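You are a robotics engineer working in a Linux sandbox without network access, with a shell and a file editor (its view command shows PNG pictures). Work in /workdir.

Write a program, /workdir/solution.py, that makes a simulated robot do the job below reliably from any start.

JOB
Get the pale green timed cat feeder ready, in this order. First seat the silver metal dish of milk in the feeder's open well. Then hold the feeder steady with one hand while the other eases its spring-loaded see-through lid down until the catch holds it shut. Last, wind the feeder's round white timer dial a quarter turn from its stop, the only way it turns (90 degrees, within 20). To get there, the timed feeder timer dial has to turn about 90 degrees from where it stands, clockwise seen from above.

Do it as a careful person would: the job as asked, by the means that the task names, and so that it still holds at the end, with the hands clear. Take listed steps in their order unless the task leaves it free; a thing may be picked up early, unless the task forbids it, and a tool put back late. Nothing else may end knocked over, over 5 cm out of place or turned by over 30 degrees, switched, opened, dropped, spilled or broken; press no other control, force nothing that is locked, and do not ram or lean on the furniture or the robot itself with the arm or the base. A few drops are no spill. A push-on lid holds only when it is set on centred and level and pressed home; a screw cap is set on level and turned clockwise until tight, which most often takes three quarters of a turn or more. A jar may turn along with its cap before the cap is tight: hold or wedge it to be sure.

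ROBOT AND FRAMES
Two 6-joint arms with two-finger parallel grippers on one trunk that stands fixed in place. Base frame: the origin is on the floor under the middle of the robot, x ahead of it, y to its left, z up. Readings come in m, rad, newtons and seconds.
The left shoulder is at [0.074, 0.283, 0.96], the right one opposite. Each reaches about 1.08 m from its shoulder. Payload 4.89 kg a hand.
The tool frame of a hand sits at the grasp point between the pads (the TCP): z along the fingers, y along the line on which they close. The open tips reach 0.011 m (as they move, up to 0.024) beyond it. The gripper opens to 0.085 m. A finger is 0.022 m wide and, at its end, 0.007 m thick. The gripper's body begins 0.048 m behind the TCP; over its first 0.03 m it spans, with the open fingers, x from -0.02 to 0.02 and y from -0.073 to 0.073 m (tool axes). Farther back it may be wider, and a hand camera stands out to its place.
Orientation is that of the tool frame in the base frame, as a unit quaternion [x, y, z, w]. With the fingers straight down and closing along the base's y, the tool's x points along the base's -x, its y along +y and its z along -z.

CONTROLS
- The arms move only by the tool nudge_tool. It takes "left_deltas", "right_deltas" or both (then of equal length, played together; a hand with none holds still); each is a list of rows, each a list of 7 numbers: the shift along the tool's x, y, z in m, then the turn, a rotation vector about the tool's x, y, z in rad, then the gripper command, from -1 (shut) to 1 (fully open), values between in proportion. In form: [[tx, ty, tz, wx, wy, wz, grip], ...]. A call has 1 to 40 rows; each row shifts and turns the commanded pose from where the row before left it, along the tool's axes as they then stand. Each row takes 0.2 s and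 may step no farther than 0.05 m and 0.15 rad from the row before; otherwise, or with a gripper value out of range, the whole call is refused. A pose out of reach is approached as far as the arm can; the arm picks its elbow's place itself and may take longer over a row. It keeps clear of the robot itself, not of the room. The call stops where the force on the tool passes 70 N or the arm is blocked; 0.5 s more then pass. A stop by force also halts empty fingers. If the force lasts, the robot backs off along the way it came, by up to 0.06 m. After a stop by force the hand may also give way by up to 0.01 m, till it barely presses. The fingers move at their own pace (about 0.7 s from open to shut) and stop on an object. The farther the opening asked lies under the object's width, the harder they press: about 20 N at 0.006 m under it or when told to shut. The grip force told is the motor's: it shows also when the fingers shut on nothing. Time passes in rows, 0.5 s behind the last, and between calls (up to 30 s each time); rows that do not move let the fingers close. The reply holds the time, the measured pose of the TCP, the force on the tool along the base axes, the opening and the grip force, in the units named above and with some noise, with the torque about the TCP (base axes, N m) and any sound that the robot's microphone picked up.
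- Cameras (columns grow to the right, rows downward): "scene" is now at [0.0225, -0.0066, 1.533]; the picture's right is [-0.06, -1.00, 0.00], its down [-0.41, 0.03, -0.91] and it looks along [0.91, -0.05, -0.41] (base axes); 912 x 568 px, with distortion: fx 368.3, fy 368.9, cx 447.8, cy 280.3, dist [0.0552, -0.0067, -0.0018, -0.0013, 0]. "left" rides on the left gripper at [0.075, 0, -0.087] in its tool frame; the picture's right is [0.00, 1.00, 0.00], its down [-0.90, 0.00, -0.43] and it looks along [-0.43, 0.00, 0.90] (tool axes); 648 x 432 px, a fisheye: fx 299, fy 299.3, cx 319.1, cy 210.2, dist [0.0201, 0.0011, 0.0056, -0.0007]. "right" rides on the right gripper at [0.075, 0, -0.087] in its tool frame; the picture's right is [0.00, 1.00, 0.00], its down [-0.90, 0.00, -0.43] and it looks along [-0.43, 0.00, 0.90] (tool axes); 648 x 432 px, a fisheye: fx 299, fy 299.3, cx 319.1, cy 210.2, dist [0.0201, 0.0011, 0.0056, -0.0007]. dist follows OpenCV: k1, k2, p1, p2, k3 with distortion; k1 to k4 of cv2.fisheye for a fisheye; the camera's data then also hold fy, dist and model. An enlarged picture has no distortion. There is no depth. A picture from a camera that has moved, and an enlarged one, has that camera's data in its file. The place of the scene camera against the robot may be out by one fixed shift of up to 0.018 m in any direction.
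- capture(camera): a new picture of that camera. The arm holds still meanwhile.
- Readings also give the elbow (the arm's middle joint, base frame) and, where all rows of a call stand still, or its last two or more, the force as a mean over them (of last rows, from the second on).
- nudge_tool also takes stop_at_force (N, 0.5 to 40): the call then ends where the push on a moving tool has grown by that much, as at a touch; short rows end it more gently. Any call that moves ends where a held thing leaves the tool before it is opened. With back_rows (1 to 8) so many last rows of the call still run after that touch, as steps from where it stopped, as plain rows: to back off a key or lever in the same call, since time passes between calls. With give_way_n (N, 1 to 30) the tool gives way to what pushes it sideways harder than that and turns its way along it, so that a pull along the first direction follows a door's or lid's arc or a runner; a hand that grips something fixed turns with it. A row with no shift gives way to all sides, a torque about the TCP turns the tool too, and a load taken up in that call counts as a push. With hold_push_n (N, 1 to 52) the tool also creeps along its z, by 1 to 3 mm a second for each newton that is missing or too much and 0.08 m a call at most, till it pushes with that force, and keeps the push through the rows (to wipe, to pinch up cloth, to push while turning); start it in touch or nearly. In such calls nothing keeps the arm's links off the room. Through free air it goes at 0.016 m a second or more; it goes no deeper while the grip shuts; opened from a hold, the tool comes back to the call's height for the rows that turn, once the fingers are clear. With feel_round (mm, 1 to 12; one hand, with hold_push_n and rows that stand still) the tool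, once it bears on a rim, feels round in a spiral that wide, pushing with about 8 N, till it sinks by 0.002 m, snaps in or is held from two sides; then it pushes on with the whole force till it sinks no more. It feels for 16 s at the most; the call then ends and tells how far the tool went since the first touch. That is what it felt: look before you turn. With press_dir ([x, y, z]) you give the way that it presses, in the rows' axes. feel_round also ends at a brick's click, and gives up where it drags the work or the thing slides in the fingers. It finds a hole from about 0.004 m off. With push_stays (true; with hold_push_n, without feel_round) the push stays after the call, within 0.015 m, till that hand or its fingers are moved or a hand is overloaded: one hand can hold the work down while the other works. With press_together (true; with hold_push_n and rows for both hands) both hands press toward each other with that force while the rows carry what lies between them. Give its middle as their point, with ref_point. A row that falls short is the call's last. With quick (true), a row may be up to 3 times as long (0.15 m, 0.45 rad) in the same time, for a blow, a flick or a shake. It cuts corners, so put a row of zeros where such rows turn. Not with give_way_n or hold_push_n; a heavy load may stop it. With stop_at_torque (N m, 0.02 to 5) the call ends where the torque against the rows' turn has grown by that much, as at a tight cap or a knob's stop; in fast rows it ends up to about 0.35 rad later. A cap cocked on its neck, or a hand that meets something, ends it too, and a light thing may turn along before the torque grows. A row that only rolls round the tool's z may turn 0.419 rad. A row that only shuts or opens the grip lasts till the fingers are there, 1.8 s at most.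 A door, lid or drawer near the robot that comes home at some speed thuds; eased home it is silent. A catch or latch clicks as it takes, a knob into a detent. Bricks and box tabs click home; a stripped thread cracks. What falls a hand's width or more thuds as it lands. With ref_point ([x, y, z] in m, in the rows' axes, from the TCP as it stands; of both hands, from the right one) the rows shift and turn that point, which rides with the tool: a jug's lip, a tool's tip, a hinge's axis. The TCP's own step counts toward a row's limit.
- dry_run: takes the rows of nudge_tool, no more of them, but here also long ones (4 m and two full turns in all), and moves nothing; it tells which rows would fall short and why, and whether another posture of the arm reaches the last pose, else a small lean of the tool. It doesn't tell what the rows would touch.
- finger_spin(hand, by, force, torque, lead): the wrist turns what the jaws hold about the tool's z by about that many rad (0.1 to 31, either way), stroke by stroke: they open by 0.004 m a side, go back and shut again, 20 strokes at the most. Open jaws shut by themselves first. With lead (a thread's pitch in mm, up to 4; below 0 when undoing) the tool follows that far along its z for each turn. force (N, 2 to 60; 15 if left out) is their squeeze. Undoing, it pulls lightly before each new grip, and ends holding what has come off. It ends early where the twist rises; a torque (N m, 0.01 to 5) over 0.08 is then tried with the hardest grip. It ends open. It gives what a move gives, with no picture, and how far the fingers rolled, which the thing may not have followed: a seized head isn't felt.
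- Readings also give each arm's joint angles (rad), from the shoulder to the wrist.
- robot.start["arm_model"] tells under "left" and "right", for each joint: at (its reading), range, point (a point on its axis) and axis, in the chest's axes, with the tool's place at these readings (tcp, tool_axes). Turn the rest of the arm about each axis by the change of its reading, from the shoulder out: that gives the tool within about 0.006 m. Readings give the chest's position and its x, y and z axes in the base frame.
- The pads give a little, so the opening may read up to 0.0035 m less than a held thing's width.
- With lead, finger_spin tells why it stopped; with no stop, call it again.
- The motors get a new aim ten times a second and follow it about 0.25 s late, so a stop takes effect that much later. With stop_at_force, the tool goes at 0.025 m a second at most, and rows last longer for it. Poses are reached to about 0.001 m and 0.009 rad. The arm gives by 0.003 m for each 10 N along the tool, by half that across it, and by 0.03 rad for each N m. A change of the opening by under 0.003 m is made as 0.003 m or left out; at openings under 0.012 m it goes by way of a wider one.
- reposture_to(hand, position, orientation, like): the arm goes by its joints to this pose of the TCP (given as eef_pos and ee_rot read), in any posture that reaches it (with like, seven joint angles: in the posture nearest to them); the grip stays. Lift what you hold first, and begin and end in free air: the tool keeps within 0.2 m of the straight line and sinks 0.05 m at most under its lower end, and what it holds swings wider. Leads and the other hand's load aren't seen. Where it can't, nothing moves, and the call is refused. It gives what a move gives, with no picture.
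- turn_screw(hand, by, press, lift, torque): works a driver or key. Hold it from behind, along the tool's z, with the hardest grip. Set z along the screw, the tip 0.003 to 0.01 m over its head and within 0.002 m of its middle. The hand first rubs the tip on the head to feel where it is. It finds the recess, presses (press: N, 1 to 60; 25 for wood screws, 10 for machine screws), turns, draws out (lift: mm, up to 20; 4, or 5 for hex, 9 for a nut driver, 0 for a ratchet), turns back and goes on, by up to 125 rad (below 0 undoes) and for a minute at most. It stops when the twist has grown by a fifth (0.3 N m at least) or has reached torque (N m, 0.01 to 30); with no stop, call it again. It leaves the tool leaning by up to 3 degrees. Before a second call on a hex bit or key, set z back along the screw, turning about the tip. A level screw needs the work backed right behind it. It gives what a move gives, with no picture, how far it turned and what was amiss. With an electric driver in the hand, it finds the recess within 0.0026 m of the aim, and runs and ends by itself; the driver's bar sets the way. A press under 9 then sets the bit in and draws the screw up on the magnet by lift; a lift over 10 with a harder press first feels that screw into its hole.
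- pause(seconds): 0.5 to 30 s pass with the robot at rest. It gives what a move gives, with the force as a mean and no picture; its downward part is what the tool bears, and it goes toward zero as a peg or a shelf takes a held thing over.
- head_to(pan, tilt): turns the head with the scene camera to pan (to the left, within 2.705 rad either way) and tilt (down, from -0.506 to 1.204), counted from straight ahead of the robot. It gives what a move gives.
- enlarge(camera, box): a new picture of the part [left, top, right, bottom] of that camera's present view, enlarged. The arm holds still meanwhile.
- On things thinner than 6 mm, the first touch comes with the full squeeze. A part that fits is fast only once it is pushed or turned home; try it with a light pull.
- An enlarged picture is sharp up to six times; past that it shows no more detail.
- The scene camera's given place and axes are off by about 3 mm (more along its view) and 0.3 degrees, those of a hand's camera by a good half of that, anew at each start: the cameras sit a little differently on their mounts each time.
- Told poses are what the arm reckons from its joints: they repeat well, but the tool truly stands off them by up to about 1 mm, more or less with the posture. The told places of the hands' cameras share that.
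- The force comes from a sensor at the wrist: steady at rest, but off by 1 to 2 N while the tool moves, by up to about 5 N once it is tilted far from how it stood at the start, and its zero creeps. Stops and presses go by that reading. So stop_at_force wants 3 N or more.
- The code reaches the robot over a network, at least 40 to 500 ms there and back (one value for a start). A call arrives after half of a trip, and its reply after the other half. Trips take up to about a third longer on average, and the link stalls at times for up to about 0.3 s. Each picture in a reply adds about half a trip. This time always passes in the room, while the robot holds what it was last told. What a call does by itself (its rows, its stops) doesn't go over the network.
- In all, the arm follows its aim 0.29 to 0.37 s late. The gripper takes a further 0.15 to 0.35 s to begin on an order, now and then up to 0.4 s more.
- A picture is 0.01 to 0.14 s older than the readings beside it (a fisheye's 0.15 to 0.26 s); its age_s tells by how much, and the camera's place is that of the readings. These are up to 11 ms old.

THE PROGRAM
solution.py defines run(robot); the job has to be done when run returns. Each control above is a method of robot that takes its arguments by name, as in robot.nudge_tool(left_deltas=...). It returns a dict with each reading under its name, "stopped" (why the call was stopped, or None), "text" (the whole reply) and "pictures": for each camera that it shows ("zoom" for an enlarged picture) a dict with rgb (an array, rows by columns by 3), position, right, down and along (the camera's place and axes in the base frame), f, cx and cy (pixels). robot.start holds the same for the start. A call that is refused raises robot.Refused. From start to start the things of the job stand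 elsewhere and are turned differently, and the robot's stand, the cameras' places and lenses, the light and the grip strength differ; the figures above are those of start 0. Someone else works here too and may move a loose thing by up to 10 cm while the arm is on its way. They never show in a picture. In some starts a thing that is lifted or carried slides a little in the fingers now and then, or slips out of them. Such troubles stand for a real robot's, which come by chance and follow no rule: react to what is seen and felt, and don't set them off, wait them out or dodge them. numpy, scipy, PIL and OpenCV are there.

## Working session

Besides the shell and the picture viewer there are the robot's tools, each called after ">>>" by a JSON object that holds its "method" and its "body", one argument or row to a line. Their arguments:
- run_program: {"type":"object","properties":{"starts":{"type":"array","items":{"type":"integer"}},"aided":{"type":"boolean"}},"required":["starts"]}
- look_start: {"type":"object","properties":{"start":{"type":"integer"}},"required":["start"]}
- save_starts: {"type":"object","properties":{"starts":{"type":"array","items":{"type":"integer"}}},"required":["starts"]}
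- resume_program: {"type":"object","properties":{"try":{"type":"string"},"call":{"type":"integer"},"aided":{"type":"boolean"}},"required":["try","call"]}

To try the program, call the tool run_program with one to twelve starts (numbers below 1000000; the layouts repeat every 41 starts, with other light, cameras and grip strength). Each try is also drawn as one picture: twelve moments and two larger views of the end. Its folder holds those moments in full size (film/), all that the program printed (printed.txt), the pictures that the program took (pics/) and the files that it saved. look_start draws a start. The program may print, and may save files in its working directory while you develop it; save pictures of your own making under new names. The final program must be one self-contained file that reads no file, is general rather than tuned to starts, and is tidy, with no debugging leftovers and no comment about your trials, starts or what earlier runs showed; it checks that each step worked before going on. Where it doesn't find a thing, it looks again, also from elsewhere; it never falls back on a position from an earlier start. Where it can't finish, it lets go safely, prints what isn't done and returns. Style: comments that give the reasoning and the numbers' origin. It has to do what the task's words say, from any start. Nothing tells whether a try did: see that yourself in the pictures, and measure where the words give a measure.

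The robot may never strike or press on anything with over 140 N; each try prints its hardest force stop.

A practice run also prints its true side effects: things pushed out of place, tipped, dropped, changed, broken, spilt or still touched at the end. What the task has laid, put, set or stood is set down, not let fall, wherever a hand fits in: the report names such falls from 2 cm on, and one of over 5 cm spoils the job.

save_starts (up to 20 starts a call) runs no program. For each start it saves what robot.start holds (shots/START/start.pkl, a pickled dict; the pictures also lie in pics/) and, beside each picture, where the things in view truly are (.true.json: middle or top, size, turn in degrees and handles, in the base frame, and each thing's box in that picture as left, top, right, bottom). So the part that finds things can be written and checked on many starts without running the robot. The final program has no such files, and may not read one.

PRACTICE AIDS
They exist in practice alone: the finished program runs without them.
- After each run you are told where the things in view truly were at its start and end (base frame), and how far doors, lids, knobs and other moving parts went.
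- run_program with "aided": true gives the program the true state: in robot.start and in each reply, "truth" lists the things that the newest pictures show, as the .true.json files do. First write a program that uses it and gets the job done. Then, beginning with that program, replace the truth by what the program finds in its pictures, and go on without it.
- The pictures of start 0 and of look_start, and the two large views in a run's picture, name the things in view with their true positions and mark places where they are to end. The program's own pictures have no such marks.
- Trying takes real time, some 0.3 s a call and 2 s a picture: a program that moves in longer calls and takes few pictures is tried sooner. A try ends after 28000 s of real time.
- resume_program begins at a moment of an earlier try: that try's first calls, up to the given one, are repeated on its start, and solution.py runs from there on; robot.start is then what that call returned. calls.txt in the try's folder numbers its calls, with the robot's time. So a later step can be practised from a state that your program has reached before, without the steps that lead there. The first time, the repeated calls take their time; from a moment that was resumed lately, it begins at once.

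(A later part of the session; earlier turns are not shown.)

```bash
cd /workdir; cat src/a_model.py src/b_plan.py
```

```text
"""Get the timed cat feeder ready: seat the dish, shut the lid, wind the dial.

The feeder stands at any turn near the end of the arms' reach, so no fixed
choice of hand or tool direction serves. The program finds the things in its
pictures, searches for hand poses that a model of the arms can reach without
touching anything, and checks each step by touch, sound or sight.
Lengths are in m and angles in rad.
"""
from collections import namedtuple
from functools import partial

import cv2
import numpy as np
from scipy.spatial.transform import Rotation, Slerp

UP = np.array([0.0, 0.0, 1.0])
HANDS = ("left", "right")
OTHER = {"left": "right", "right": "left"}
rad = np.radians

# Sizes of the things, measured in enlarged pictures. The feeder's frame lies
# under its middle at floor height: x to the right and y to the hinge, as seen
# from its controls.
COUNTER_Z = 0.800
SCALE_Z = 0.818
DECK_Z = 0.860                                   # top of the feeder's body
BODY_X, BODY_FRONT, BODY_BACK = 0.085, -0.125, 0.122
WELL = np.array([0.0, 0.040, 0.811])             # middle of the well's floor
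WELL_X, WELL_Y = 0.075, 0.070                    # half of its inner size
KEY = np.array([0.050, -0.080, 0.865])           # top of the orange catch key
KEY_X, KEY_Y = 0.012, 0.009
DIAL = np.array([-0.035, -0.083, 0.8755])        # middle of the knob's head
DIAL_R, DIAL_TOP = 0.014, 0.878
HINGE = np.array([0.0, 0.121, 0.865])
LID_LENGTH, LID_X, LID_HALF_THICK = 0.158, 0.083, 0.0025
TAB_X, TAB_LENGTH = 0.095, 0.031                 # it sticks out at the lid's front right corner
LID_OPEN = rad(105)
DISH_R, DISH_FOOT_R, DISH_HEIGHT = 0.0632, 0.051, 0.040
DISH_WALL = rad(17.5)                            # outward lean of its wall

JAW_MAX = 0.085
DISH_JAW = 0.030       # open round the dish's wall: 13 mm to spare on each side
RELEASE_JAW = 0.013    # all that the well's corner leaves room for
DIAL_JAW = 0.046       # 9 mm to spare on each side of the knob
DISH_BITE = 0.023      # deeper, and the finger's knuckle lands on the feeder


class Setback(Exception):
    """A step has gone wrong, but can be planned and tried anew."""


class GiveUp(Exception):
    """The job can't be carried on."""


# ------------------------------------------------------------------ geometry

def vec(x, y, z):
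    return np.stack(np.broadcast_arrays(x, y, z), -1).astype(float)


def unit(v):
    return v / (np.linalg.norm(v, axis=-1, keepdims=True) + 1e-12)


def dot(a, b):
    return (a * b).sum(-1)


def turn(axis, angle):
    """Rotation matrices about the x, y or z axis (0, 1, 2), for any array of angles."""
    angle = np.asarray(angle, float)
    i, j = (axis + 1) % 3, (axis + 2) % 3
    m = np.zeros(angle.shape + (3, 3))
    m[..., axis, axis] = 1
    m[..., i, i] = m[..., j, j] = np.cos(angle)
    m[..., j, i] = np.sin(angle)
    m[..., i, j] = -np.sin(angle)
    return m


def pointing(bearing, tilt, roll=0.0):
    """A tool tilted from straight down toward a bearing; with no roll its camera trails."""
    return turn(2, bearing) @ turn(1, np.pi - np.asarray(tilt)) @ turn(2, roll)


def wrap(angle):
    return (angle + np.pi) % (2 * np.pi) - np.pi


def ring(radius, count):
    a = np.arange(count) * 2 * np.pi / count
    return radius * vec(np.cos(a), np.sin(a), 0)


def placed(feeder, points):
    """Feeder-frame points in the base frame, for a feeder pose (x, y, turn)."""
    return np.asarray(points) @ turn(2, feeder[2]).T + [feeder[0], feeder[1], 0]


def local(feeder, points):
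    """The reverse of placed."""
    return (np.asarray(points) - [feeder[0], feeder[1], 0]) @ turn(2, feeder[2])


# A box whose edges along its own z are rounded; fully rounded it is a cylinder.
Solid = namedtuple("Solid", "centre axes half rounding")


def box(low, high, feeder=(0, 0, 0), rounding=0.0):
    low, high = np.array(low, float), np.array(high, float)
    return Solid(placed(feeder, (low + high) / 2), turn(2, feeder[2]), (high - low) / 2, rounding)


def post(centre, radius, top, feeder=(0, 0, 0)):
    x, y = centre[:2]
    return box((x - radius, y - radius, 0), (x + radius, y + radius, top), feeder, radius)


def distance(points, solids):
    """Signed distance from each point to the nearest of the solids."""
    flat = np.ascontiguousarray(points.reshape(-1, 3).T, np.float32)
    nearest = np.full(flat.shape[1], 9, np.float32)
    for s in solids:
        axes = s.axes.T.astype(np.float32)
        reach = np.float32(s.half - [s.rounding, s.rounding, 0])[:, None]
        x, y, z = np.abs(axes @ flat - np.float32(s.centre @ s.axes)[:, None]) - reach
        side = corner_distance(x, y) - np.float32(s.rounding)
        np.minimum(nearest, corner_distance(side, z), out=nearest)
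    return nearest.reshape(points.shape[:-1])


def corner_distance(a, b):
    outside = np.sqrt(np.maximum(a, 0) ** 2 + np.maximum(b, 0) ** 2)
    return outside + np.minimum(np.maximum(a, b), 0)


def room_solids(corner):
    """What stands round the work, from the front left corner of the counter."""
    at = (corner[0], corner[1], 0)
    return [box((0.44, -2, 0), (1, 2, 2), at),               # wall
            box((0.255, -2, 1.31), (1, -0.22, 2), at),       # shelf and its brackets
            box((0.005, 0.11, 0), (1, 1, 0.89), at),         # cat tree
            post((0.24, 0.35), 0.2, 1.0, at),                # basket on it
            post((0.36, -0.365), 0.04, 0.94, at),            # kibble jar
            post((0.345, -0.58), 0.11, 0.945, at),           # where the jug stands
            box((0, -1.5, 0), (1, 0, COUNTER_Z), at)]


def on_counter(corner, points):
    """How far the points lie inside the counter's front and left edges."""
    return np.minimum(points[..., 0] - corner[0], corner[1] - points[..., 1])


def body_solid(feeder):
    return box((-BODY_X, BODY_FRONT, 0), (BODY_X, BODY_BACK, DECK_Z), feeder)


def wall_solids(feeder):
    """The feeder's body with its well left hollow."""
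    front, back = WELL[1] - WELL_Y, WELL[1] + WELL_Y
    return [box((-BODY_X, BODY_FRONT, 0), (BODY_X, front, DECK_Z), feeder),
            box((-BODY_X, back, 0), (BODY_X, BODY_BACK, DECK_Z), feeder),
            box((-BODY_X, front, 0), (-WELL_X, back, DECK_Z), feeder),
            box((WELL_X, front, 0), (BODY_X, back, DECK_Z), feeder)]


def lid_frame(feeder, angle):
    """The hinge's place and the lid's axes: to the right, toward the hinge, and out of its top."""
    return placed(feeder, HINGE), turn(2, feeder[2]) @ turn(0, -angle)


# The lid's plate and its tab, in the lid's frame.
LID = [box((-LID_X, -LID_LENGTH, -LID_HALF_THICK), (x, y, LID_HALF_THICK))
       for x, y in ((LID_X, 0), (TAB_X, TAB_LENGTH - LID_LENGTH))]


def lid_solids(feeder, angle):
    hinge, axes = lid_frame(feeder, angle)
    return [part._replace(centre=hinge + axes @ part.centre, axes=axes) for part in LID]


def lid_sweep(feeder):
    """The cylinder in which the lid swings."""
    return Solid(placed(feeder, HINGE + [(TAB_X - LID_X) / 2, 0, 0]), turn(2, feeder[2]) @ turn(1, np.pi / 2),
                 np.array([LID_LENGTH, LID_LENGTH, (TAB_X + LID_X) / 2]), LID_LENGTH)


def control_solids(feeder):
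    return [box(KEY - [KEY_X, KEY_Y, 0.01], KEY + [KEY_X, KEY_Y, 0], feeder), post(DIAL, DIAL_R, DIAL_TOP, feeder)]


def feeder_solids(feeder, lid_angle):
    return [body_solid(feeder), *control_solids(feeder), *lid_solids(feeder, lid_angle)]


# ---------------------------------------------------------------- the robot

def tip_reach(jaw):
    """How far the fingertips stand beyond the TCP; they swing on links of 57 mm."""
    return np.sqrt(0.0572 ** 2 - (jaw / 2 - 0.0052) ** 2) - 0.033


# Parts of the list of balls that stands for an arm.
FINGERS, BEHIND_FINGERS, GRIPPER, FOREARM_END = slice(0, 16), slice(16, None), slice(0, 40), slice(57, 58)


def hand_balls(jaw):
    """Centres and radii of balls that fill the gripper, in its tool frame, for any array of openings."""
    h, tip = jaw / 2, tip_reach(jaw)
    elbow_y, elbow_z = 0.057 + h / 4, -0.067 - 0.3 * h
    fourfold = [(0.007, h + 0.0035, tip - 0.004, 0.004),          # pad
                (0.0045, h + 0.0065, tip - 0.0135, 0.0065),
                (0.0045, h + 0.0065, tip - 0.024, 0.0065),
                (0.0045, h + 0.0065, tip - 0.034, 0.0065),
                (0.009, h + 0.008, tip - 0.045, 0.007),           # knuckles
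                (0.008, h + 0.0255, tip - 0.049, 0.0065),
                (0.009, h / 2 + 0.011, -0.042, 0.011),            # links
                (0.007, (h + 0.0255 + elbow_y) / 2, (tip - 0.049 + elbow_z) / 2, 0.01),
                (0.007, elbow_y, elbow_z, 0.01)]
    balls = [(i * x, j * y, z, r) for x, y, z, r in fourfold for i in (1, -1) for j in (1, -1)]
    balls += [(0.083, 0, -0.104, 0.023), (-0.043, 0, -0.104, 0.022),   # camera, box opposite
              (0, 0.022, -0.076, 0.022), (0, -0.022, -0.076, 0.022)]   # palm
    balls += [(0, 0, z, 0.04) for z in (-0.125, -0.16, -0.2, -0.24, -0.275)]
    return np.stack([vec(x + 0 * h, y, z) for x, y, z, _ in balls], -2), [ball[3] for ball in balls]


# joints: heading, shoulder, elbow, pitch of the wrist link, wrist bend, roll.
# spare: what is left of the reach. balls, radii: the arm's bulk.
Posture = namedtuple("Posture", "joints spare balls radii")


class Arm:
    """One arm with its elbow up and its wrist link ahead, as it stands at the start."""

    # Link lengths and sideways offsets, as robot.start["arm_model"] gives them.
    UPPER, FORE, LINK, HAND = 0.425, 0.392, 0.100, 0.242
    UPPER_IN, FORE_IN, WRIST_IN = 0.138, 0.007, 0.134
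    ROLL_LIMIT = 3.054

    def __init__(self, hand, start):
        self.side = 1 if hand == "left" else -1
        self.base = np.add(start["chest position"], start["arm_model"][hand]["point"][0])

    def bearing(self, point):
        return np.arctan2(point[1] - self.base[1], point[0] - self.base[0])

    def solve(self, position, axes):
        """Joints and spare reach for arrays of tool poses."""
        z = axes[..., 2]
        wrist = position - self.HAND * z - self.base
        out = np.maximum(np.hypot(wrist[..., 0], wrist[..., 1]), self.WRIST_IN)
        heading = np.arctan2(wrist[..., 1], wrist[..., 0]) + self.side * np.arcsin(self.WRIST_IN / out)
        ahead, left = vec(np.cos(heading), np.sin(heading), 0), vec(-np.sin(heading), np.cos(heading), 0)
        link = unit(np.cross(z, left))
        end = wrist - self.LINK * link
        far, high = dot(end, ahead), end[..., 2]
        span = np.hypot(far, high)
        a, b = self.UPPER, self.FORE
        elbow = np.arccos(np.clip((span ** 2 - a * a - b * b) / (2 * a * b), -1, 1))
        shoulder = np.arctan2(far, high) - np.arctan2(b * np.sin(elbow), a + b * np.cos(elbow))
        pitch = np.arctan2(-link[..., 2], dot(link, ahead))
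        bend = np.arccos(np.clip(dot(z, left), -1, 1))
        roll = np.arctan2(dot(axes[..., 1], link), -dot(axes[..., 0], link))
        return np.stack([heading, shoulder, elbow, pitch, bend, roll], -1), a + b - span

    def links(self, joints):
        heading, shoulder, elbow, pitch = np.moveaxis(joints, -1, 0)[:4]
        ahead, left = vec(np.cos(heading), np.sin(heading), 0), vec(-np.sin(heading), np.cos(heading), 0)

        def from_upright(angle):
            return ahead * np.sin(angle)[..., None] + UP * np.cos(angle)[..., None]

        return left, from_upright(shoulder), from_upright(shoulder + elbow), from_upright(pitch + np.pi / 2)

    def pose(self, joints):
        """The tool's position and axes for arrays of joints."""
        left, upper, fore, link = self.links(joints)
        bend, roll = joints[..., 4, None], joints[..., 5, None]
        z = np.sin(bend) * np.cross(left, link) + np.cos(bend) * left
        x = -link * np.cos(roll) - np.cross(z, link) * np.sin(roll)
        position = (self.base + self.UPPER * upper + self.FORE * fore - self.side * self.WRIST_IN * left
                    + self.LINK * link + self.HAND * z)
        return position, np.stack([x, np.cross(z, x), z], -1)

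    def posture(self, position, axes, jaw):
        joints, spare = self.solve(position, axes)
        left, upper, fore, link = self.links(joints)
        inward = -self.side * left
        centres, radii = hand_balls(jaw)
        # Rows: how far along the upper arm, forearm, inward and wrist link; then the radius.
        limbs = np.array(
            [(u, 0, self.UPPER_IN, 0, 0.055) for u in (0.22, 0.3)] + [(0.395, 0, self.UPPER_IN + 0.02, 0, 0.085)]
            + [(self.UPPER, 0, i, 0, 0.058) for i in (0.02, 0.08)]
            + [(self.UPPER, f, self.FORE_IN, 0, 0.042) for f in np.linspace(0.09, self.FORE, 7)]
            + [(self.UPPER, self.FORE, i, 0, 0.042) for i in (-0.012, 0.05, 0.095)]
            + [(self.UPPER, self.FORE, self.WRIST_IN, k, 0.042) for k in (-0.02, 0.02, 0.06)])
        balls = np.concatenate([position[..., None, :] + centres @ np.swapaxes(axes, -1, -2),
                                self.base + limbs[:, :4] @ np.stack([upper, fore, inward, link], -2)], -2)
        return Posture(joints, spare, balls, np.r_[radii, limbs[:, 4]])


def part_of(posture, balls):
    return posture._replace(balls=posture.balls[..., balls, :], radii=posture.radii[balls])


def gaps(posture, solids):
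    """The clearance of each of an arm's balls."""
    return distance(posture.balls, solids) - posture.radii


def gap_between(one, other):
    """The least clearance between two arms, or parts of them."""
    a, b = np.float32(one.balls), np.float32(other.balls)
    square = a @ np.swapaxes(-2 * b, -1, -2)
    square += dot(a, a)[..., :, None]
    square += dot(b, b)[..., None, :]
    apart = np.sqrt(np.maximum(square, 0, out=square), out=square)
    apart -= np.float32(one.radii[:, None] + other.radii)
    return apart.min((-1, -2))


def own_gap(posture):
    """Bent far inward, the gripper nears its own forearm; the robot keeps up to 25 mm between them."""
    return gap_between(part_of(posture, GRIPPER), part_of(posture, FOREARM_END)) - 0.025


# ------------------------------------------------------------------ planning
# A plan is judged by its margins: each is 0 at a limit and 1 where there is
# room enough. All functions here take a whole batch of candidates at once.

Plan = namedtuple("Plan", "cost worst values")


def search(judge, low, high, rng, first=600, size=120, rounds=14):
    """Cross-entropy search in a box; judge gives (list of margins, further cost)."""
    low, high = np.array(low, float), np.array(high, float)

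    def rate(shares):
        margins, extra = judge(low + shares * (high - low))
        margins = np.stack([np.reshape(m, (len(shares), -1)).min(1) for m in margins], 1)
        # Comfort is traded freely; a margin near its limit weighs much more.
        cost = np.maximum(1 - margins, 0) ** 2 + 10 * np.maximum(0.3 - margins, 0)
        return np.column_stack([cost.sum(1) + extra, margins.min(1), shares])

    pool = rate(rng.random((first, len(low))))
    for _ in range(rounds):
        pool = pool[np.argsort(pool[:, 0])[:size // 5]]
< truncated lines 349-394 >
... + DISH_WALL) @ turn(2, side * np.pi / 2)
    axes = upright @ turn(1, lean)
    rim = foot + (DISH_R - 0.001) * vec(np.cos(azimuth), np.sin(azimuth), 0) + DISH_HEIGHT * UP
    bite = rim + (DISH_BITE - 0.01) * upright[..., 2]
    return bite - (tip_reach(0) - 0.01) * axes[..., 2], axes


def seat_of(feeder, azimuth):
    """Where the dish's foot goes: 3 mm off the well's middle, to leave the outer finger room."""
    return placed(feeder, WELL) - 0.003 * vec(np.cos(azimuth), np.sin(azimuth), 0)


HOVER_Z = DECK_Z + 0.022    # the dish's foot clears the feeder even if it slides in the fingers
BACK_OFF = 0.07             # how far a hand stands back along its fingers before and after a grip


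def carry_height(feeder, places, start_z):
    """The foot's height: low, so that a slip is harmless, and rising at 45 degrees to the feeder."""
    ramps = [top - np.maximum(distance(places, [solid]) - DISH_R - 0.015, 0)
             for solid, top in ((body_solid(feeder), HOVER_Z), (control_solids(feeder)[1], DIAL_TOP + 0.018))]
    return np.maximum(np.maximum(*ramps), max(start_z, SCALE_Z) + 0.022)


def curve(start, end, bends, count):
    """Points of a Bezier curve that leaves the straight line by two bends."""
    t = np.linspace(0, 1, count)[:, None]
    first, second = np.split(bends[..., None, :], 2, -1)
    return start + t * (end - start) + 3 * t * (1 - t) * ((1 - t) * first + t * second)


def judge_route(bends, dish, feeder, corner):
    """The dish's way to the well, seen from above: short, over the counter and clear of the lid."""
    ends = dish[:2], placed(feeder, WELL)[:2]
    x, y = np.moveaxis(curve(*ends, bends, 24), -1, 0)
    middle = vec(x, y, HOVER_Z + DISH_HEIGHT / 2)
    gap = distance(middle, lid_solids(feeder, LID_OPEN) + room_solids(corner)[:-1]) - DISH_R
    length = np.hypot(np.diff(x), np.diff(y)).sum(1)
    overhang = np.maximum(0.05 - on_counter(corner, middle).min(1), 0)
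    return [(gap - 0.004) / 0.022], 3 * length + 10 * overhang


def plan_routes(dish, feeder, corner, rng):
    """The straight way if it is free, else one on the near and one on the far side of the lid."""
    def judge(bends):
        return judge_route(bends, dish, feeder, corner)

    if judge(np.zeros((1, 4)))[0][0].min() > 0.7:
        return [np.zeros(4)]
    return [search(judge, [low, -0.2] * 2, [high, 0.3] * 2, rng, rounds=10).values
            for low, high in ((-0.45, 0), (0, 0.2))]


def carry_path(values, dish, feeder, count):
    """Places of the dish's foot and azimuths of the grip from the pick to above the well."""
    pick, put = values[..., None, :1], values[..., None, 1:2]
    seat = seat_of(feeder, put[..., 0])[..., :2]
    x, y = np.moveaxis(curve(dish[:2], seat, values[..., 5:], count), -1, 0)
    feet = vec(x, y, carry_height(feeder, vec(x, y, COUNTER_Z), dish[2]))
    return feet, curve(pick, put, values[..., 3:5], count)[..., 0]


def plan_dish(arm, side, route, dish, feeder, corner, rng, held=None):
    """Search the grip's azimuth at the pick, in the well and on the way, its lean, and the way itself.

    For a dish that is in the fingers already, held gives the azimuth and the lean.
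    """
    solids = feeder_solids(feeder, LID_OPEN)

    def judge(values):
        pick, put, lean = values[:, :1], values[:, 1:2], values[:, 2:3]
        back = np.array([0, BACK_OFF / 2, BACK_OFF])[:, None]
        feet, azimuths = carry_path(values, dish, feeder, 14)
        taking = carrying = arm.posture(*dish_grip(feet, azimuths, lean, side), 0.004)
        if held is None:
            p, axes = dish_grip(dish, pick, lean, side)
            taking = arm.posture(p - back * axes[..., 2], np.repeat(axes, 3, 1), DISH_JAW)
        p, axes = dish_grip(seat_of(feeder, put), put, lean, side)
        leaving = arm.posture(p - back * axes[..., 2], np.repeat(axes, 3, 1), RELEASE_JAW)
        runs = (taking, carrying, leaving)
        walls = gaps(leaving, wall_solids(feeder))
        margins, cost = judge_route(values[:, 5:], dish, feeder, corner)
        margins += list(np.min([[m.min(1) for m in reach_margins(run)] for run in runs], 0))
        margins += [np.concatenate([room_margin(run, corner) for run in runs], 1),
                    (gaps(taking, solids) - 0.004) / 0.012,
                    (gaps(carrying, solids) - 0.005) / 0.015,
                    (gaps(leaving, solids[1:]) - 0.003) / 0.012,
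                    (walls[..., FINGERS] - 0.0005) / 0.006,
                    (walls[..., BEHIND_FINGERS] + 0.006) / 0.007]
        swing = np.abs(np.diff(azimuths, axis=1)).sum(1)
        return margins, cost + 0.15 * swing + 1.5 * lean[:, 0] ** 2

    near_sides = [arm.bearing(place) + np.pi for place in (dish, feeder)]
    middle = np.r_[near_sides, 0, 0, 0, route]
    spread = np.r_[2.4, 2.4, 0.7, 1.5, 1.5, [0.1] * 4]
    if held is not None:
        middle[[0, 2]], spread[[0, 2]] = held, 0
    return search(judge, middle - spread, middle + spread, rng, size=90, rounds=22)


HOLD_RISE = 0.04      # a hand that presses comes straight down from this high


def hold_pose(values, feeder):
    """The pose of the hand whose shut fingertips rest on the feeder's deck."""
    x, y, bearing, tilt, roll = np.moveaxis(values, -1, 0)
    axes = pointing(bearing, tilt, roll)
    # The shut tips act as a ball of 9 mm radius, 16 mm beyond the TCP.
    return placed(feeder, vec(x, y, DECK_Z + 0.009)) - 0.016 * axes[..., 2], axes


def plan_hold(arm, feeder, corner, rng):
    """Search where and how a hand presses on the deck, out of the lid's way."""
    def judge(values):
        p, axes = hold_pose(values[:, None], feeder)
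        run = arm.posture(p + [[0, 0, 0], [0, 0, HOLD_RISE]], np.repeat(axes, 2, 1), 0)
        margins = reach_margins(run) + [
            room_margin(run, corner),
            (gaps(run, control_solids(feeder)) - 0.006) / 0.008,
            (gaps(run, [lid_sweep(feeder)]) - 0.004) / 0.008,
            (gaps(run, [body_solid(feeder)])[..., BEHIND_FINGERS] - 0.002) / 0.008,
            (on_counter(corner, p) + 0.02) / 0.04]       # pressed on an overhang, the feeder would tip
        # Keeping to its own side, the hand leaves room for the other one.
        aside = arm.side * (run.balls[:, 0, GRIPPER, 1].mean(1) - feeder[1])
        return margins, 0.1 * values[:, 3] ** 2 - aside

    way = arm.bearing(feeder)
    ranges = [(-0.07, 0.07), (-0.112, -0.05), (way - 1.5, way + 1.5), (0, 1.3), (-np.pi, np.pi)]
    return search(judge, *np.transpose(ranges), rng, size=100, rounds=25)


# Below about 50 degrees the lid's weight overcomes its spring, and it would drop. So its
# rim goes between the open fingers: the upper one pushes it at first, the lower one
# bears it from then on. Not being pinched, it needs no exact turn of the hand.
OVERLAP = 0.010       # how far the fingertips reach in over the rim; the feeder's place is 3 mm out
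# Places for them, from the left side round to the right: x, y and the way inward, in the lid's frame.
LID_RIM = np.array([(-0.073, -0.07, 0), (-0.073, -0.14, 0), (-0.065, -0.148, rad(90)), (0.077, -0.148, rad(90)),
                    (0.085, -0.143, np.pi), (0.073, -0.125, np.pi), (0.073, -0.07, np.pi)])

# angles: those of a lid that lies midway between the fingers. inward: level, from the rim to the shut lid.
LidPath = namedtuple("LidPath", "positions axes jaws angles inward radius")


def lid_path(values, feeder, count):
    """The hand's way with the lid, until its lower finger is 3 mm above the deck."""
    place, flip, narrow, bearing, tilt, swing, lean = np.moveaxis(values, -1, 0)[..., None]
    x, y, way = (np.interp(place, range(len(LID_RIM)), column) for column in LID_RIM.T)
    shares = np.linspace(0, 1, count)
    angles = LID_OPEN + shares * (0.015 / -y - LID_OPEN)
    jaws = narrow + (JAW_MAX - narrow) * np.maximum(1 - 2 * shares, 0)
    hinge, lid = lid_frame(feeder, angles)
    inward, along, normal = np.moveaxis(lid @ turn(2, way), -1, 0)
    ahead = pointing(bearing + shares * swing, tilt + shares * lean)[..., 2]
    across = unit(np.cross(ahead, along))             # the fingers close square to the rim
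    side = np.cross(across, ahead)
    # Slanted against the lid, one finger reaches farther in; the other one keeps the overlap.
    half, sin, cos = jaws[..., None] / 2, dot(across, inward)[..., None], dot(across, normal)[..., None]
    tips = (hinge + dot(lid, vec(x, y, 0)[..., None, :]) + half * np.abs(sin) * inward
            - OVERLAP / 2 * sin / np.maximum(cos, 0.3) * normal)
    # A fingertip is 7 mm thick and 22 mm wide.
    lowest = (tips - (half + 0.007) * across - 0.011 * np.abs(side))[..., -1:, 2]
    lift = (DECK_Z + 0.003 - lowest) * shares
    flip = np.sign(flip)[..., None]
    return LidPath(tips + lift[..., None] * UP - tip_reach(2 * half) * ahead,
                   np.stack([flip * side, flip * across, ahead], -1), jaws, angles + lift / -y,
                   unit(inward[..., -1:, :] * [1, 1, 0]), -y)


def lid_ending(path):
    """Where the hand goes then: out from under the lid, up, over it, down on it, and away."""
    inward, up = np.array([(-0.028, 0), (-0.028, 0.018), (0.008, 0.018), (0.008, -0.004), (0.008, HOLD_RISE)]).T
    return path.positions[..., -1:, :] + inward[:, None] * path.inward + up[:, None] * UP


def plan_lid(arm, held, feeder, corner, rng):
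    """Search the place on the lid's rim, the opening of the fingers and how they point on the way."""
    order = np.r_[0, :8, -1, -1, -1]

    def judge(values):
        path = lid_path(values, feeder, 8)
        ready = path.positions[:, :1] - BACK_OFF * path.axes[:, :1, :, 2]
        way = np.concatenate([ready, path.positions, lid_ending(path)[:, [0, 3, 4]]], 1)
        run = arm.posture(way, path.axes[:, order], path.jaws[:, order])
        hinge, lid = lid_frame(feeder, np.column_stack([path.angles[:, order[:-3]], np.zeros(len(values))]))
        play = distance((run.balls[:, :-2] - hinge) @ lid, LID) - run.radii
        facing = values[:, 1:2] * dot(path.axes[..., 1], lid[:, 1:-1, :, 2]) / np.abs(values[:, 1:2])
        margins = reach_margins(run) + [
            room_margin(run, corner), (play - 0.002) / 0.005, (facing - 0.2) / 0.2,
            (gaps(run, [body_solid(feeder)])[..., BEHIND_FINGERS] + 0.001) / 0.005,
            (gaps(run, control_solids(feeder)) - 0.005) / 0.008,
            (gap_between(run._replace(balls=run.balls[:, [0, 1, 3, 5, 7, 9, 11]]), held) - 0.012) / 0.025]
        # Narrow jaws far from the hinge leave the lid least to drop from one finger to the other.
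        return margins, (values[:, 2] + 0.02) / path.radius[:, 0] + 0.1 * (values[:, 5:] ** 2).sum(1)

    way = arm.bearing(feeder)
    ranges = [(0, len(LID_RIM) - 1), (-1, 1), (0.025, 0.055), (way - 1.6, way + 1.6), (0, 1.5), (-1, 1), (-0.7, 0.9)]
    return search(judge, *np.transpose(ranges), rng, first=1000, size=100, rounds=25)


def plan_shutting(holder, pusher, feeder, corner, rng):
    """Both hands' plans as one."""
    hold = plan_hold(holder, feeder, corner, rng)
    lid = plan_lid(pusher, holder.posture(*hold_pose(hold.values, feeder), 0), feeder, corner, rng)
    return Plan(hold.cost + lid.cost, min(hold.worst, lid.worst), (hold.values, lid.values))


def dial_path(values, feeder, angles):
    """Poses of a hand that holds the knob's head and has turned it clockwise by these angles."""
    bearing, tilt = values[..., :1], values[..., 1:2]
    axes = pointing(bearing - angles, tilt)
    # The pads meet the head 8 mm from their tips; tilted, their corners need a little more height.
    rise = np.maximum(DECK_Z + 0.003 + 0.008 * np.cos(tilt) + 0.01 * np.sin(tilt) - DIAL[2], 0)
    head = placed(feeder, DIAL) + rise[..., None] * UP
    return head - (tip_reach(2 * DIAL_R) - 0.008) * axes[..., 2], axes


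DIAL_RISE = 0.05


def plan_dial(arm, feeder, corner, stroke, rng):
    """Search the bearing and tilt from which one stroke turns the dial that far."""
    solids = feeder_solids(feeder, 0)

    def judge(values):
        p, axes = dial_path(values, feeder, np.linspace(0, stroke, 7))
        way = np.concatenate([p[:, :1] + DIAL_RISE * UP, p, p[:, -1:] + DIAL_RISE * UP], 1)
        run = arm.posture(way, axes[:, np.r_[0, :7, -1]], DIAL_JAW)
        margins = reach_margins(run) + [room_margin(run, corner),
                                        (gaps(run, solids)[..., BEHIND_FINGERS] - 0.003) / 0.01]
        return margins, values[:, 1] ** 2

    way = arm.bearing(feeder) + stroke / 2
    return search(judge, [way - 1.5, 0], [way + 1.5, 1.0], rng, first=300, size=60, rounds=8)


def plan_view(arm, target, way, solids, other, corner, rng):
    """Search a pose from which a hand's camera looks down at the target, about along a bearing."""
    def judge(values):
        run = arm.posture(*view_pose(values[:, None], target), JAW_MAX)
        margins = reach_margins(run) + [room_margin(run, corner), (gaps(run, solids) - 0.02) / 0.03,
                                        (gap_between(run, other) - 0.02) / 0.04]
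        return margins, ((values - [way, 0.55, 0.3]) ** 2) @ [1, 1, 20]

    return search(judge, [way - 1, 0.2, 0.25], [way + 1, 1.1, 0.5], rng, first=300, size=50, rounds=6)


def view_pose(values, target):
    """The tool pose whose camera sees the target from a bearing, a slant and a distance."""
    bearing, slant, far = np.moveaxis(values, -1, 0)
    # The camera leans 0.44 rad toward the fingers. Aiming 0.24 above its middle keeps them off the target.
    axes = pointing(bearing, slant - 0.2)
    lens = target - far[..., None] * pointing(bearing, slant)[..., 2]
    return lens - axes @ [0.075, 0, -0.087], axes


def plan_way(arm, start, goal, jaw, solids, other, rng):
    """Search a way through free air between two sets of joints; by the joints it stays in reach."""
    steps = np.arange(24)

    def judge(bends):
        joints = curve(start, goal, bends, len(steps))
        position, axes = arm.pose(joints)
        run = arm.posture(position, axes, jaw)
        clear = np.min([gaps(run, solids).min(-1), gap_between(run, other) - 0.005, own_gap(run)], 0)
        # Near its ends the way can't have much more room than they have.
        first, last = np.maximum(clear[0, [0, -1]], 0.002)
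        wanted = np.minimum(np.minimum(first + 0.003 * steps, last + 0.003 * steps[::-1]), 0.045)
        lowest = min(position[0, [0, -1], 2])
        margins = [(clear / wanted)[:, 1:-1] * 1.5 - 0.5, (position[..., 2] - lowest + 0.03) / 0.025,
                   joints[..., 2] / min(start[2], goal[2], 0.4) * 2 - 1,
                   (Arm.ROLL_LIMIT - np.abs(joints[..., 5])) / 0.05,
                   (1.35 - np.abs(joints[..., 4] - np.pi / 2)) / 0.15]
        return margins, 0.3 * (bends ** 2).sum(1)

    if min(np.min(m) for m in judge(np.zeros((1, 12)))[0]) > 0.8:
        return Plan(0, 1, np.zeros(12))
    spread = np.tile([0.35, 0.6, 0.9, 0.7, 0.5, 0.6], 2)
    return search(judge, -spread, spread, rng, first=300, size=60, rounds=14)
```

```bash
cd /workdir; sed -n 18,75p src/b_plan.py; cat src/c_rig.py src/z_debug.py src/z_sight.py
```

```text
        cost = np.maximum(1 - margins, 0) ** 2 + 10 * np.maximum(0.3 - margins, 0)
        return np.column_stack([cost.sum(1) + extra, margins.min(1), shares])

    pool = rate(rng.random((first, len(low))))
    for _ in range(rounds):
        pool = pool[np.argsort(pool[:, 0])[:size // 5]]
        elite = pool[:, 2:]
        # Children of the best few, spread as the elite is: several basins can live on.
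        parents = elite[rng.integers(len(elite) // 2, size=size)]
        steps = elite[rng.integers(len(elite), size=size)] - elite[rng.integers(len(elite), size=size)]
        children = parents + steps * rng.random((size, 1)) + rng.normal(0, 0.01, parents.shape)
        pool = np.vstack([pool, rate(np.clip(children, 0, 1))])
    best = pool[pool[:, 0].argmin()]
    return Plan(best[0], best[1], low + best[2:] * (high - low))


def best_plan(searches, attempts=3, good=0.5):
    """The best (choice, plan) of a dict of searches, searching again while it is tight."""
    found = []
    for _ in range(attempts):
        found += [(choice, run_search()) for choice, run_search in searches.items()]
        choice, plan = min(found, key=lambda f: (f[1].worst < 0, f[1].cost))
        if plan.worst > good:
            break
    return (choice, plan) if plan.worst >= 0 else (None, None)


def reach_margins(posture):
    """Margins of a run of poses against the arm's reach and joint limits."""
    bend, roll = posture.joints[..., 4], posture.joints[..., 5]
    # The roll can't pass through its half turn; a jump in it shows such a pass.
    jump = np.abs(np.diff(roll, axis=-1, prepend=roll[..., :1]))
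    return [(posture.spare - 0.003) / 0.015, (own_gap(posture) - 0.002) / 0.012,
            (1.2 - np.abs(bend - np.pi / 2)) / 0.2,          # well off the wrist's singular bends
            np.minimum((Arm.ROLL_LIMIT - 0.05 - np.abs(roll)) / 0.2, (2.5 - jump) / 2)]


def room_margin(posture, corner):
    """The fingers may come close to the counter; the rest stays above the bowl and scale too."""
    gap = gaps(posture, room_solids(corner))
    gap[..., FINGERS] += 0.015
    return (gap - 0.012) / 0.02


def dish_grip(foot, azimuth, lean, side):
    """The tool pose that pinches the wall of a level dish, whose foot is at foot.

    The pads lie flat on the sloping wall at that azimuth, so the dish stays level.
    lean swings the hand about the line between the pads; side puts the camera to
    the one or the other side.
    """
    upright = turn(2, azimuth) @ turn(1, np.pi + DISH_WALL) @ turn(2, side * np.pi / 2)
    axes = upright @ turn(1, lean)
    rim = foot + (DISH_R - 0.001) * vec(np.cos(azimuth), np.sin(azimuth), 0) + DISH_HEIGHT * UP
    bite = rim + (DISH_BITE - 0.01) * upright[..., 2]
    return bite - (tip_reach(0) - 0.01) * axes[..., 2], axes




# ------------------------------------------------------------------- moving

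MAX_ROWS = 40
ROW_TURN = 0.135      # a row may turn 0.15 rad


def grip_value(jaw):
    return 2 * jaw / JAW_MAX - 1


def resample(positions, axes, step):
    """Poses along a path, one for each row; it starts and ends gently."""
    turns = Rotation.from_matrix(axes)
    effort = np.maximum(np.linalg.norm(np.diff(positions, axis=0), axis=1) / step,
                        (turns[:-1].inv() * turns[1:]).magnitude() / min(ROW_TURN, 8 * step))
    marks = np.r_[0, np.cumsum(effort + 1e-6)]
    lengths = np.ones(int(marks[-1]) + 2)
    lengths[[0, -1]] = 0.5
    at = np.minimum(np.r_[0, np.cumsum(lengths)] / lengths.sum(), 1) * marks[-1]
    return np.column_stack([np.interp(at, marks, c) for c in positions.T]), Slerp(marks, turns)(at).as_matrix()


def rows_along(positions, axes, jaw):
    """The rows of nudge_tool that go from each pose to the next, with one opening or one for each row."""
    shifts = np.einsum("nij,ni->nj", axes[:-1], np.diff(positions, axis=0))
    turns = Rotation.from_matrix(np.swapaxes(axes[:-1], 1, 2) @ axes[1:]).as_rotvec()
    return np.column_stack([shifts, turns, np.full(len(shifts), grip_value(jaw))]).tolist()


def still_rows(jaw, count=1):
    return [[0, 0, 0, 0, 0, 0, grip_value(jaw)]] * count


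class Rig:
    """The two arms, with the newest readings."""

    def __init__(self, robot):
        self.robot, self.state = robot, robot.start
        self.arms = {hand: Arm(hand, robot.start) for hand in HANDS}
        self.jaws = dict.fromkeys(HANDS, JAW_MAX)      # as last asked
        self.heard = ""

    def pose(self, hand):
        return np.array(self.state[hand + "_eef_pos"]), Rotation.from_quat(self.state[hand + "_ee_rot"]).as_matrix()

    def width(self, hand):
        return self.state[hand + "_grip_width"]

    def posture(self, hand):
        return self.arms[hand].posture(*self.pose(hand), np.clip(self.width(hand), 0, JAW_MAX))

    def call(self, control, **arguments):
        reply = getattr(self.robot, control)(**arguments)
        self.state = {**self.state, **reply}           # a picture comes without the arms' readings
        self.heard += str(reply.get("heard") or "")
        return reply

    def play(self, hand, rows, **options):
        """Run rows; tells whether they all ran."""
        for first in range(0, len(rows), MAX_ROWS):
            part = rows[first:first + MAX_ROWS]
            self.jaws[hand] = (part[-1][6] + 1) / 2 * JAW_MAX
            if self.call("nudge_tool", **{hand + "_deltas": part}, **options)["stopped"]:
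                return False
        return True

    def follow(self, hand, positions, axes, step=0.04, **options):
        """Go through poses from where the hand stands, at most that step a row; tells whether it got there."""
        position, now = self.pose(hand)
        positions = np.vstack([position, positions])
        axes = np.concatenate([now[None], np.broadcast_to(axes, (len(positions) - 1, 3, 3))])
        return (self.play(hand, rows_along(*resample(positions, axes, step), self.jaws[hand]), **options)
                and np.linalg.norm(self.pose(hand)[0] - positions[-1]) < 0.01)

    def touch(self, hand, position, axes, force):
        """Creep toward a pose that lies beyond a surface; tells whether the hand met it."""
        self.follow(hand, position, axes, 0.0017, stop_at_force=force)
        return bool(self.state["stopped"])

    def shift(self, hand, by, step=0.02):
        position, axes = self.pose(hand)
        return self.follow(hand, position + by, axes, step)

    def back_off(self, hand, step=0.02):
        return self.shift(hand, -BACK_OFF * self.pose(hand)[1][:, 2], step)

    def set_jaw(self, hand, jaw):
        """A row that only moves the fingers lasts till they are there."""
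        return self.play(hand, still_rows(jaw))


# ---- development log
import inspect as _inspect
np.set_printoptions(precision=3,suppress=True,linewidth=200)
_call=Rig.call
import builtins as _b
_file=open('log.txt','w')
def _log(*a): _b.print(*a,file=_file,flush=True)
def print(*a):
    _log(*a)
    if str(a[0]).startswith(('Not done','Setback')): _b.print(*a)
def _logged(self,control,**a):
    L=_call(self,control,**a)
    if control=='nudge_tool':
        h='left' if 'left_deltas' in a else 'right'
        who=[f.function for f in _inspect.stack(0)[1:7] if f.function not in('call','play','follow','shift','run','_wrapped','move_dish','touch','attempt')][:2]
        std=('stopped','text','time_s','truth','pictures','chest position','chest axes','head pan, tilt')
        ex={k:v for k,v in L.items() if k not in std and not k.startswith(('left_','right_')) and 'joints allow' not in k}
        _log(f"{L['time_s']:.1f}",'<'.join(who),h[0],len(a[h+'_deltas']),np.array(L[h+'_eef_pos']),'w',L[h+'_grip_width'],'F',L[h+'_wrist_force'],'Fo',L[OTHER[h]+'_wrist_force'],('TOUCH' if 'as much as was asked' in (L['stopped'] or '') else 'STOP '+L['stopped'] if L['stopped'] else ''),{k:v for k,v in ex.items() if not k.startswith('stopped in')} or '')
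    return L
Rig.call=_logged
_best=best_plan
def best_plan(searches,**k):
    c,p=_best(searches,**k)
    if not (p is not None and len(p.values)==12 and p.worst>0.7): print('   plan',c,None if p is None else (round(float(p.cost),2),round(float(p.worst),2),np.hstack(p.values)))
    return c,p

import pickle as _pickle
_seen={}
_count=[0]
def _things(self): return {t['name']:t for t in self.rig.state.get('truth') or []}
_picture=Eyes.picture
def _pic(self,camera,*a):
    p=_picture(self,camera,*a); self.last=p
    for n,t in _things(self).items():
        c=t.get('centre')
        if c is not None and n not in('timed feeder lid','timed feeder timer dial'):
            if n in _seen and np.linalg.norm(np.subtract(c,_seen[n]))>0.006 and n!='feeder dish': print('   !!! TRUE MOVE',n,_seen[n],c)
            _seen[n]=c
    return p
Eyes.picture=_pic
def _save(self,what,camera,near,extra=None):
    _pickle.dump(dict(cam=camera,what=what,belief=near,extra=extra,shift=self.scene_shift,pic=self.last.data,truth=_things(self),state={k:v for k,v in self.rig.state.items() if k not in('pictures','truth')}),open(f'look_{_count[0]:02d}_{what}_{camera}.pkl','wb')); _count[0]+=1
def _tf(self):
    f=_things(self).get('timed feeder'); return None if f is None else np.array([*f['centre'][:2],rad(f['yaw'])])
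def _ef(a,b): return None if a is None or b is None else np.round(np.r_[(a-b)[:2]*1000,np.degrees(wrap(a[2]-b[2]))],1)
_feeder,_dish,_survey=Eyes.feeder,Eyes.dish,Eyes.survey
def _f(self,camera,near,held=None):
    r=_feeder(self,camera,near,held); _save(self,'feeder',camera,near,held)
    print('   SEE feeder',_count[0]-1,camera,'ok' if r is not None else 'FAIL',STAT['pose'],'vs belief',_ef(STAT['pose'],near),'vs true',_ef(STAT['pose'],_tf(self)),'share %.2f firm %.1f n %d'%(STAT['share'],STAT['firm'],STAT['n']))
    return r
def _d(self,camera,near,*a):
    r=_dish(self,camera,near,*a); _save(self,'dish',camera,near); d=_things(self).get('feeder dish'); p=STAT['pose'][:3]-DISH_HEIGHT*UP
    print('   SEE dish',_count[0]-1,camera,'ok' if r is not None else 'FAIL',p,'vs belief',np.round((p-near)*1000,1),'vs true',None if d is None else (np.round((p-d['centre']+0.02*UP)*1000,1),d['tilt']),'tilt',np.round(np.degrees(STAT['pose'][3:]),1),'share %.2f n %d'%(STAT['share'],STAT['n']))
    return r
def _s(self):
    r=_survey(self); _save(self,'survey','scene',None,self.scene.data)
    print('   SEE survey',r,None if r is None else _ef(r[1],_tf(self))); return r
Eyes.feeder,Eyes.dish,Eyes.survey=_f,_d,_s
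```

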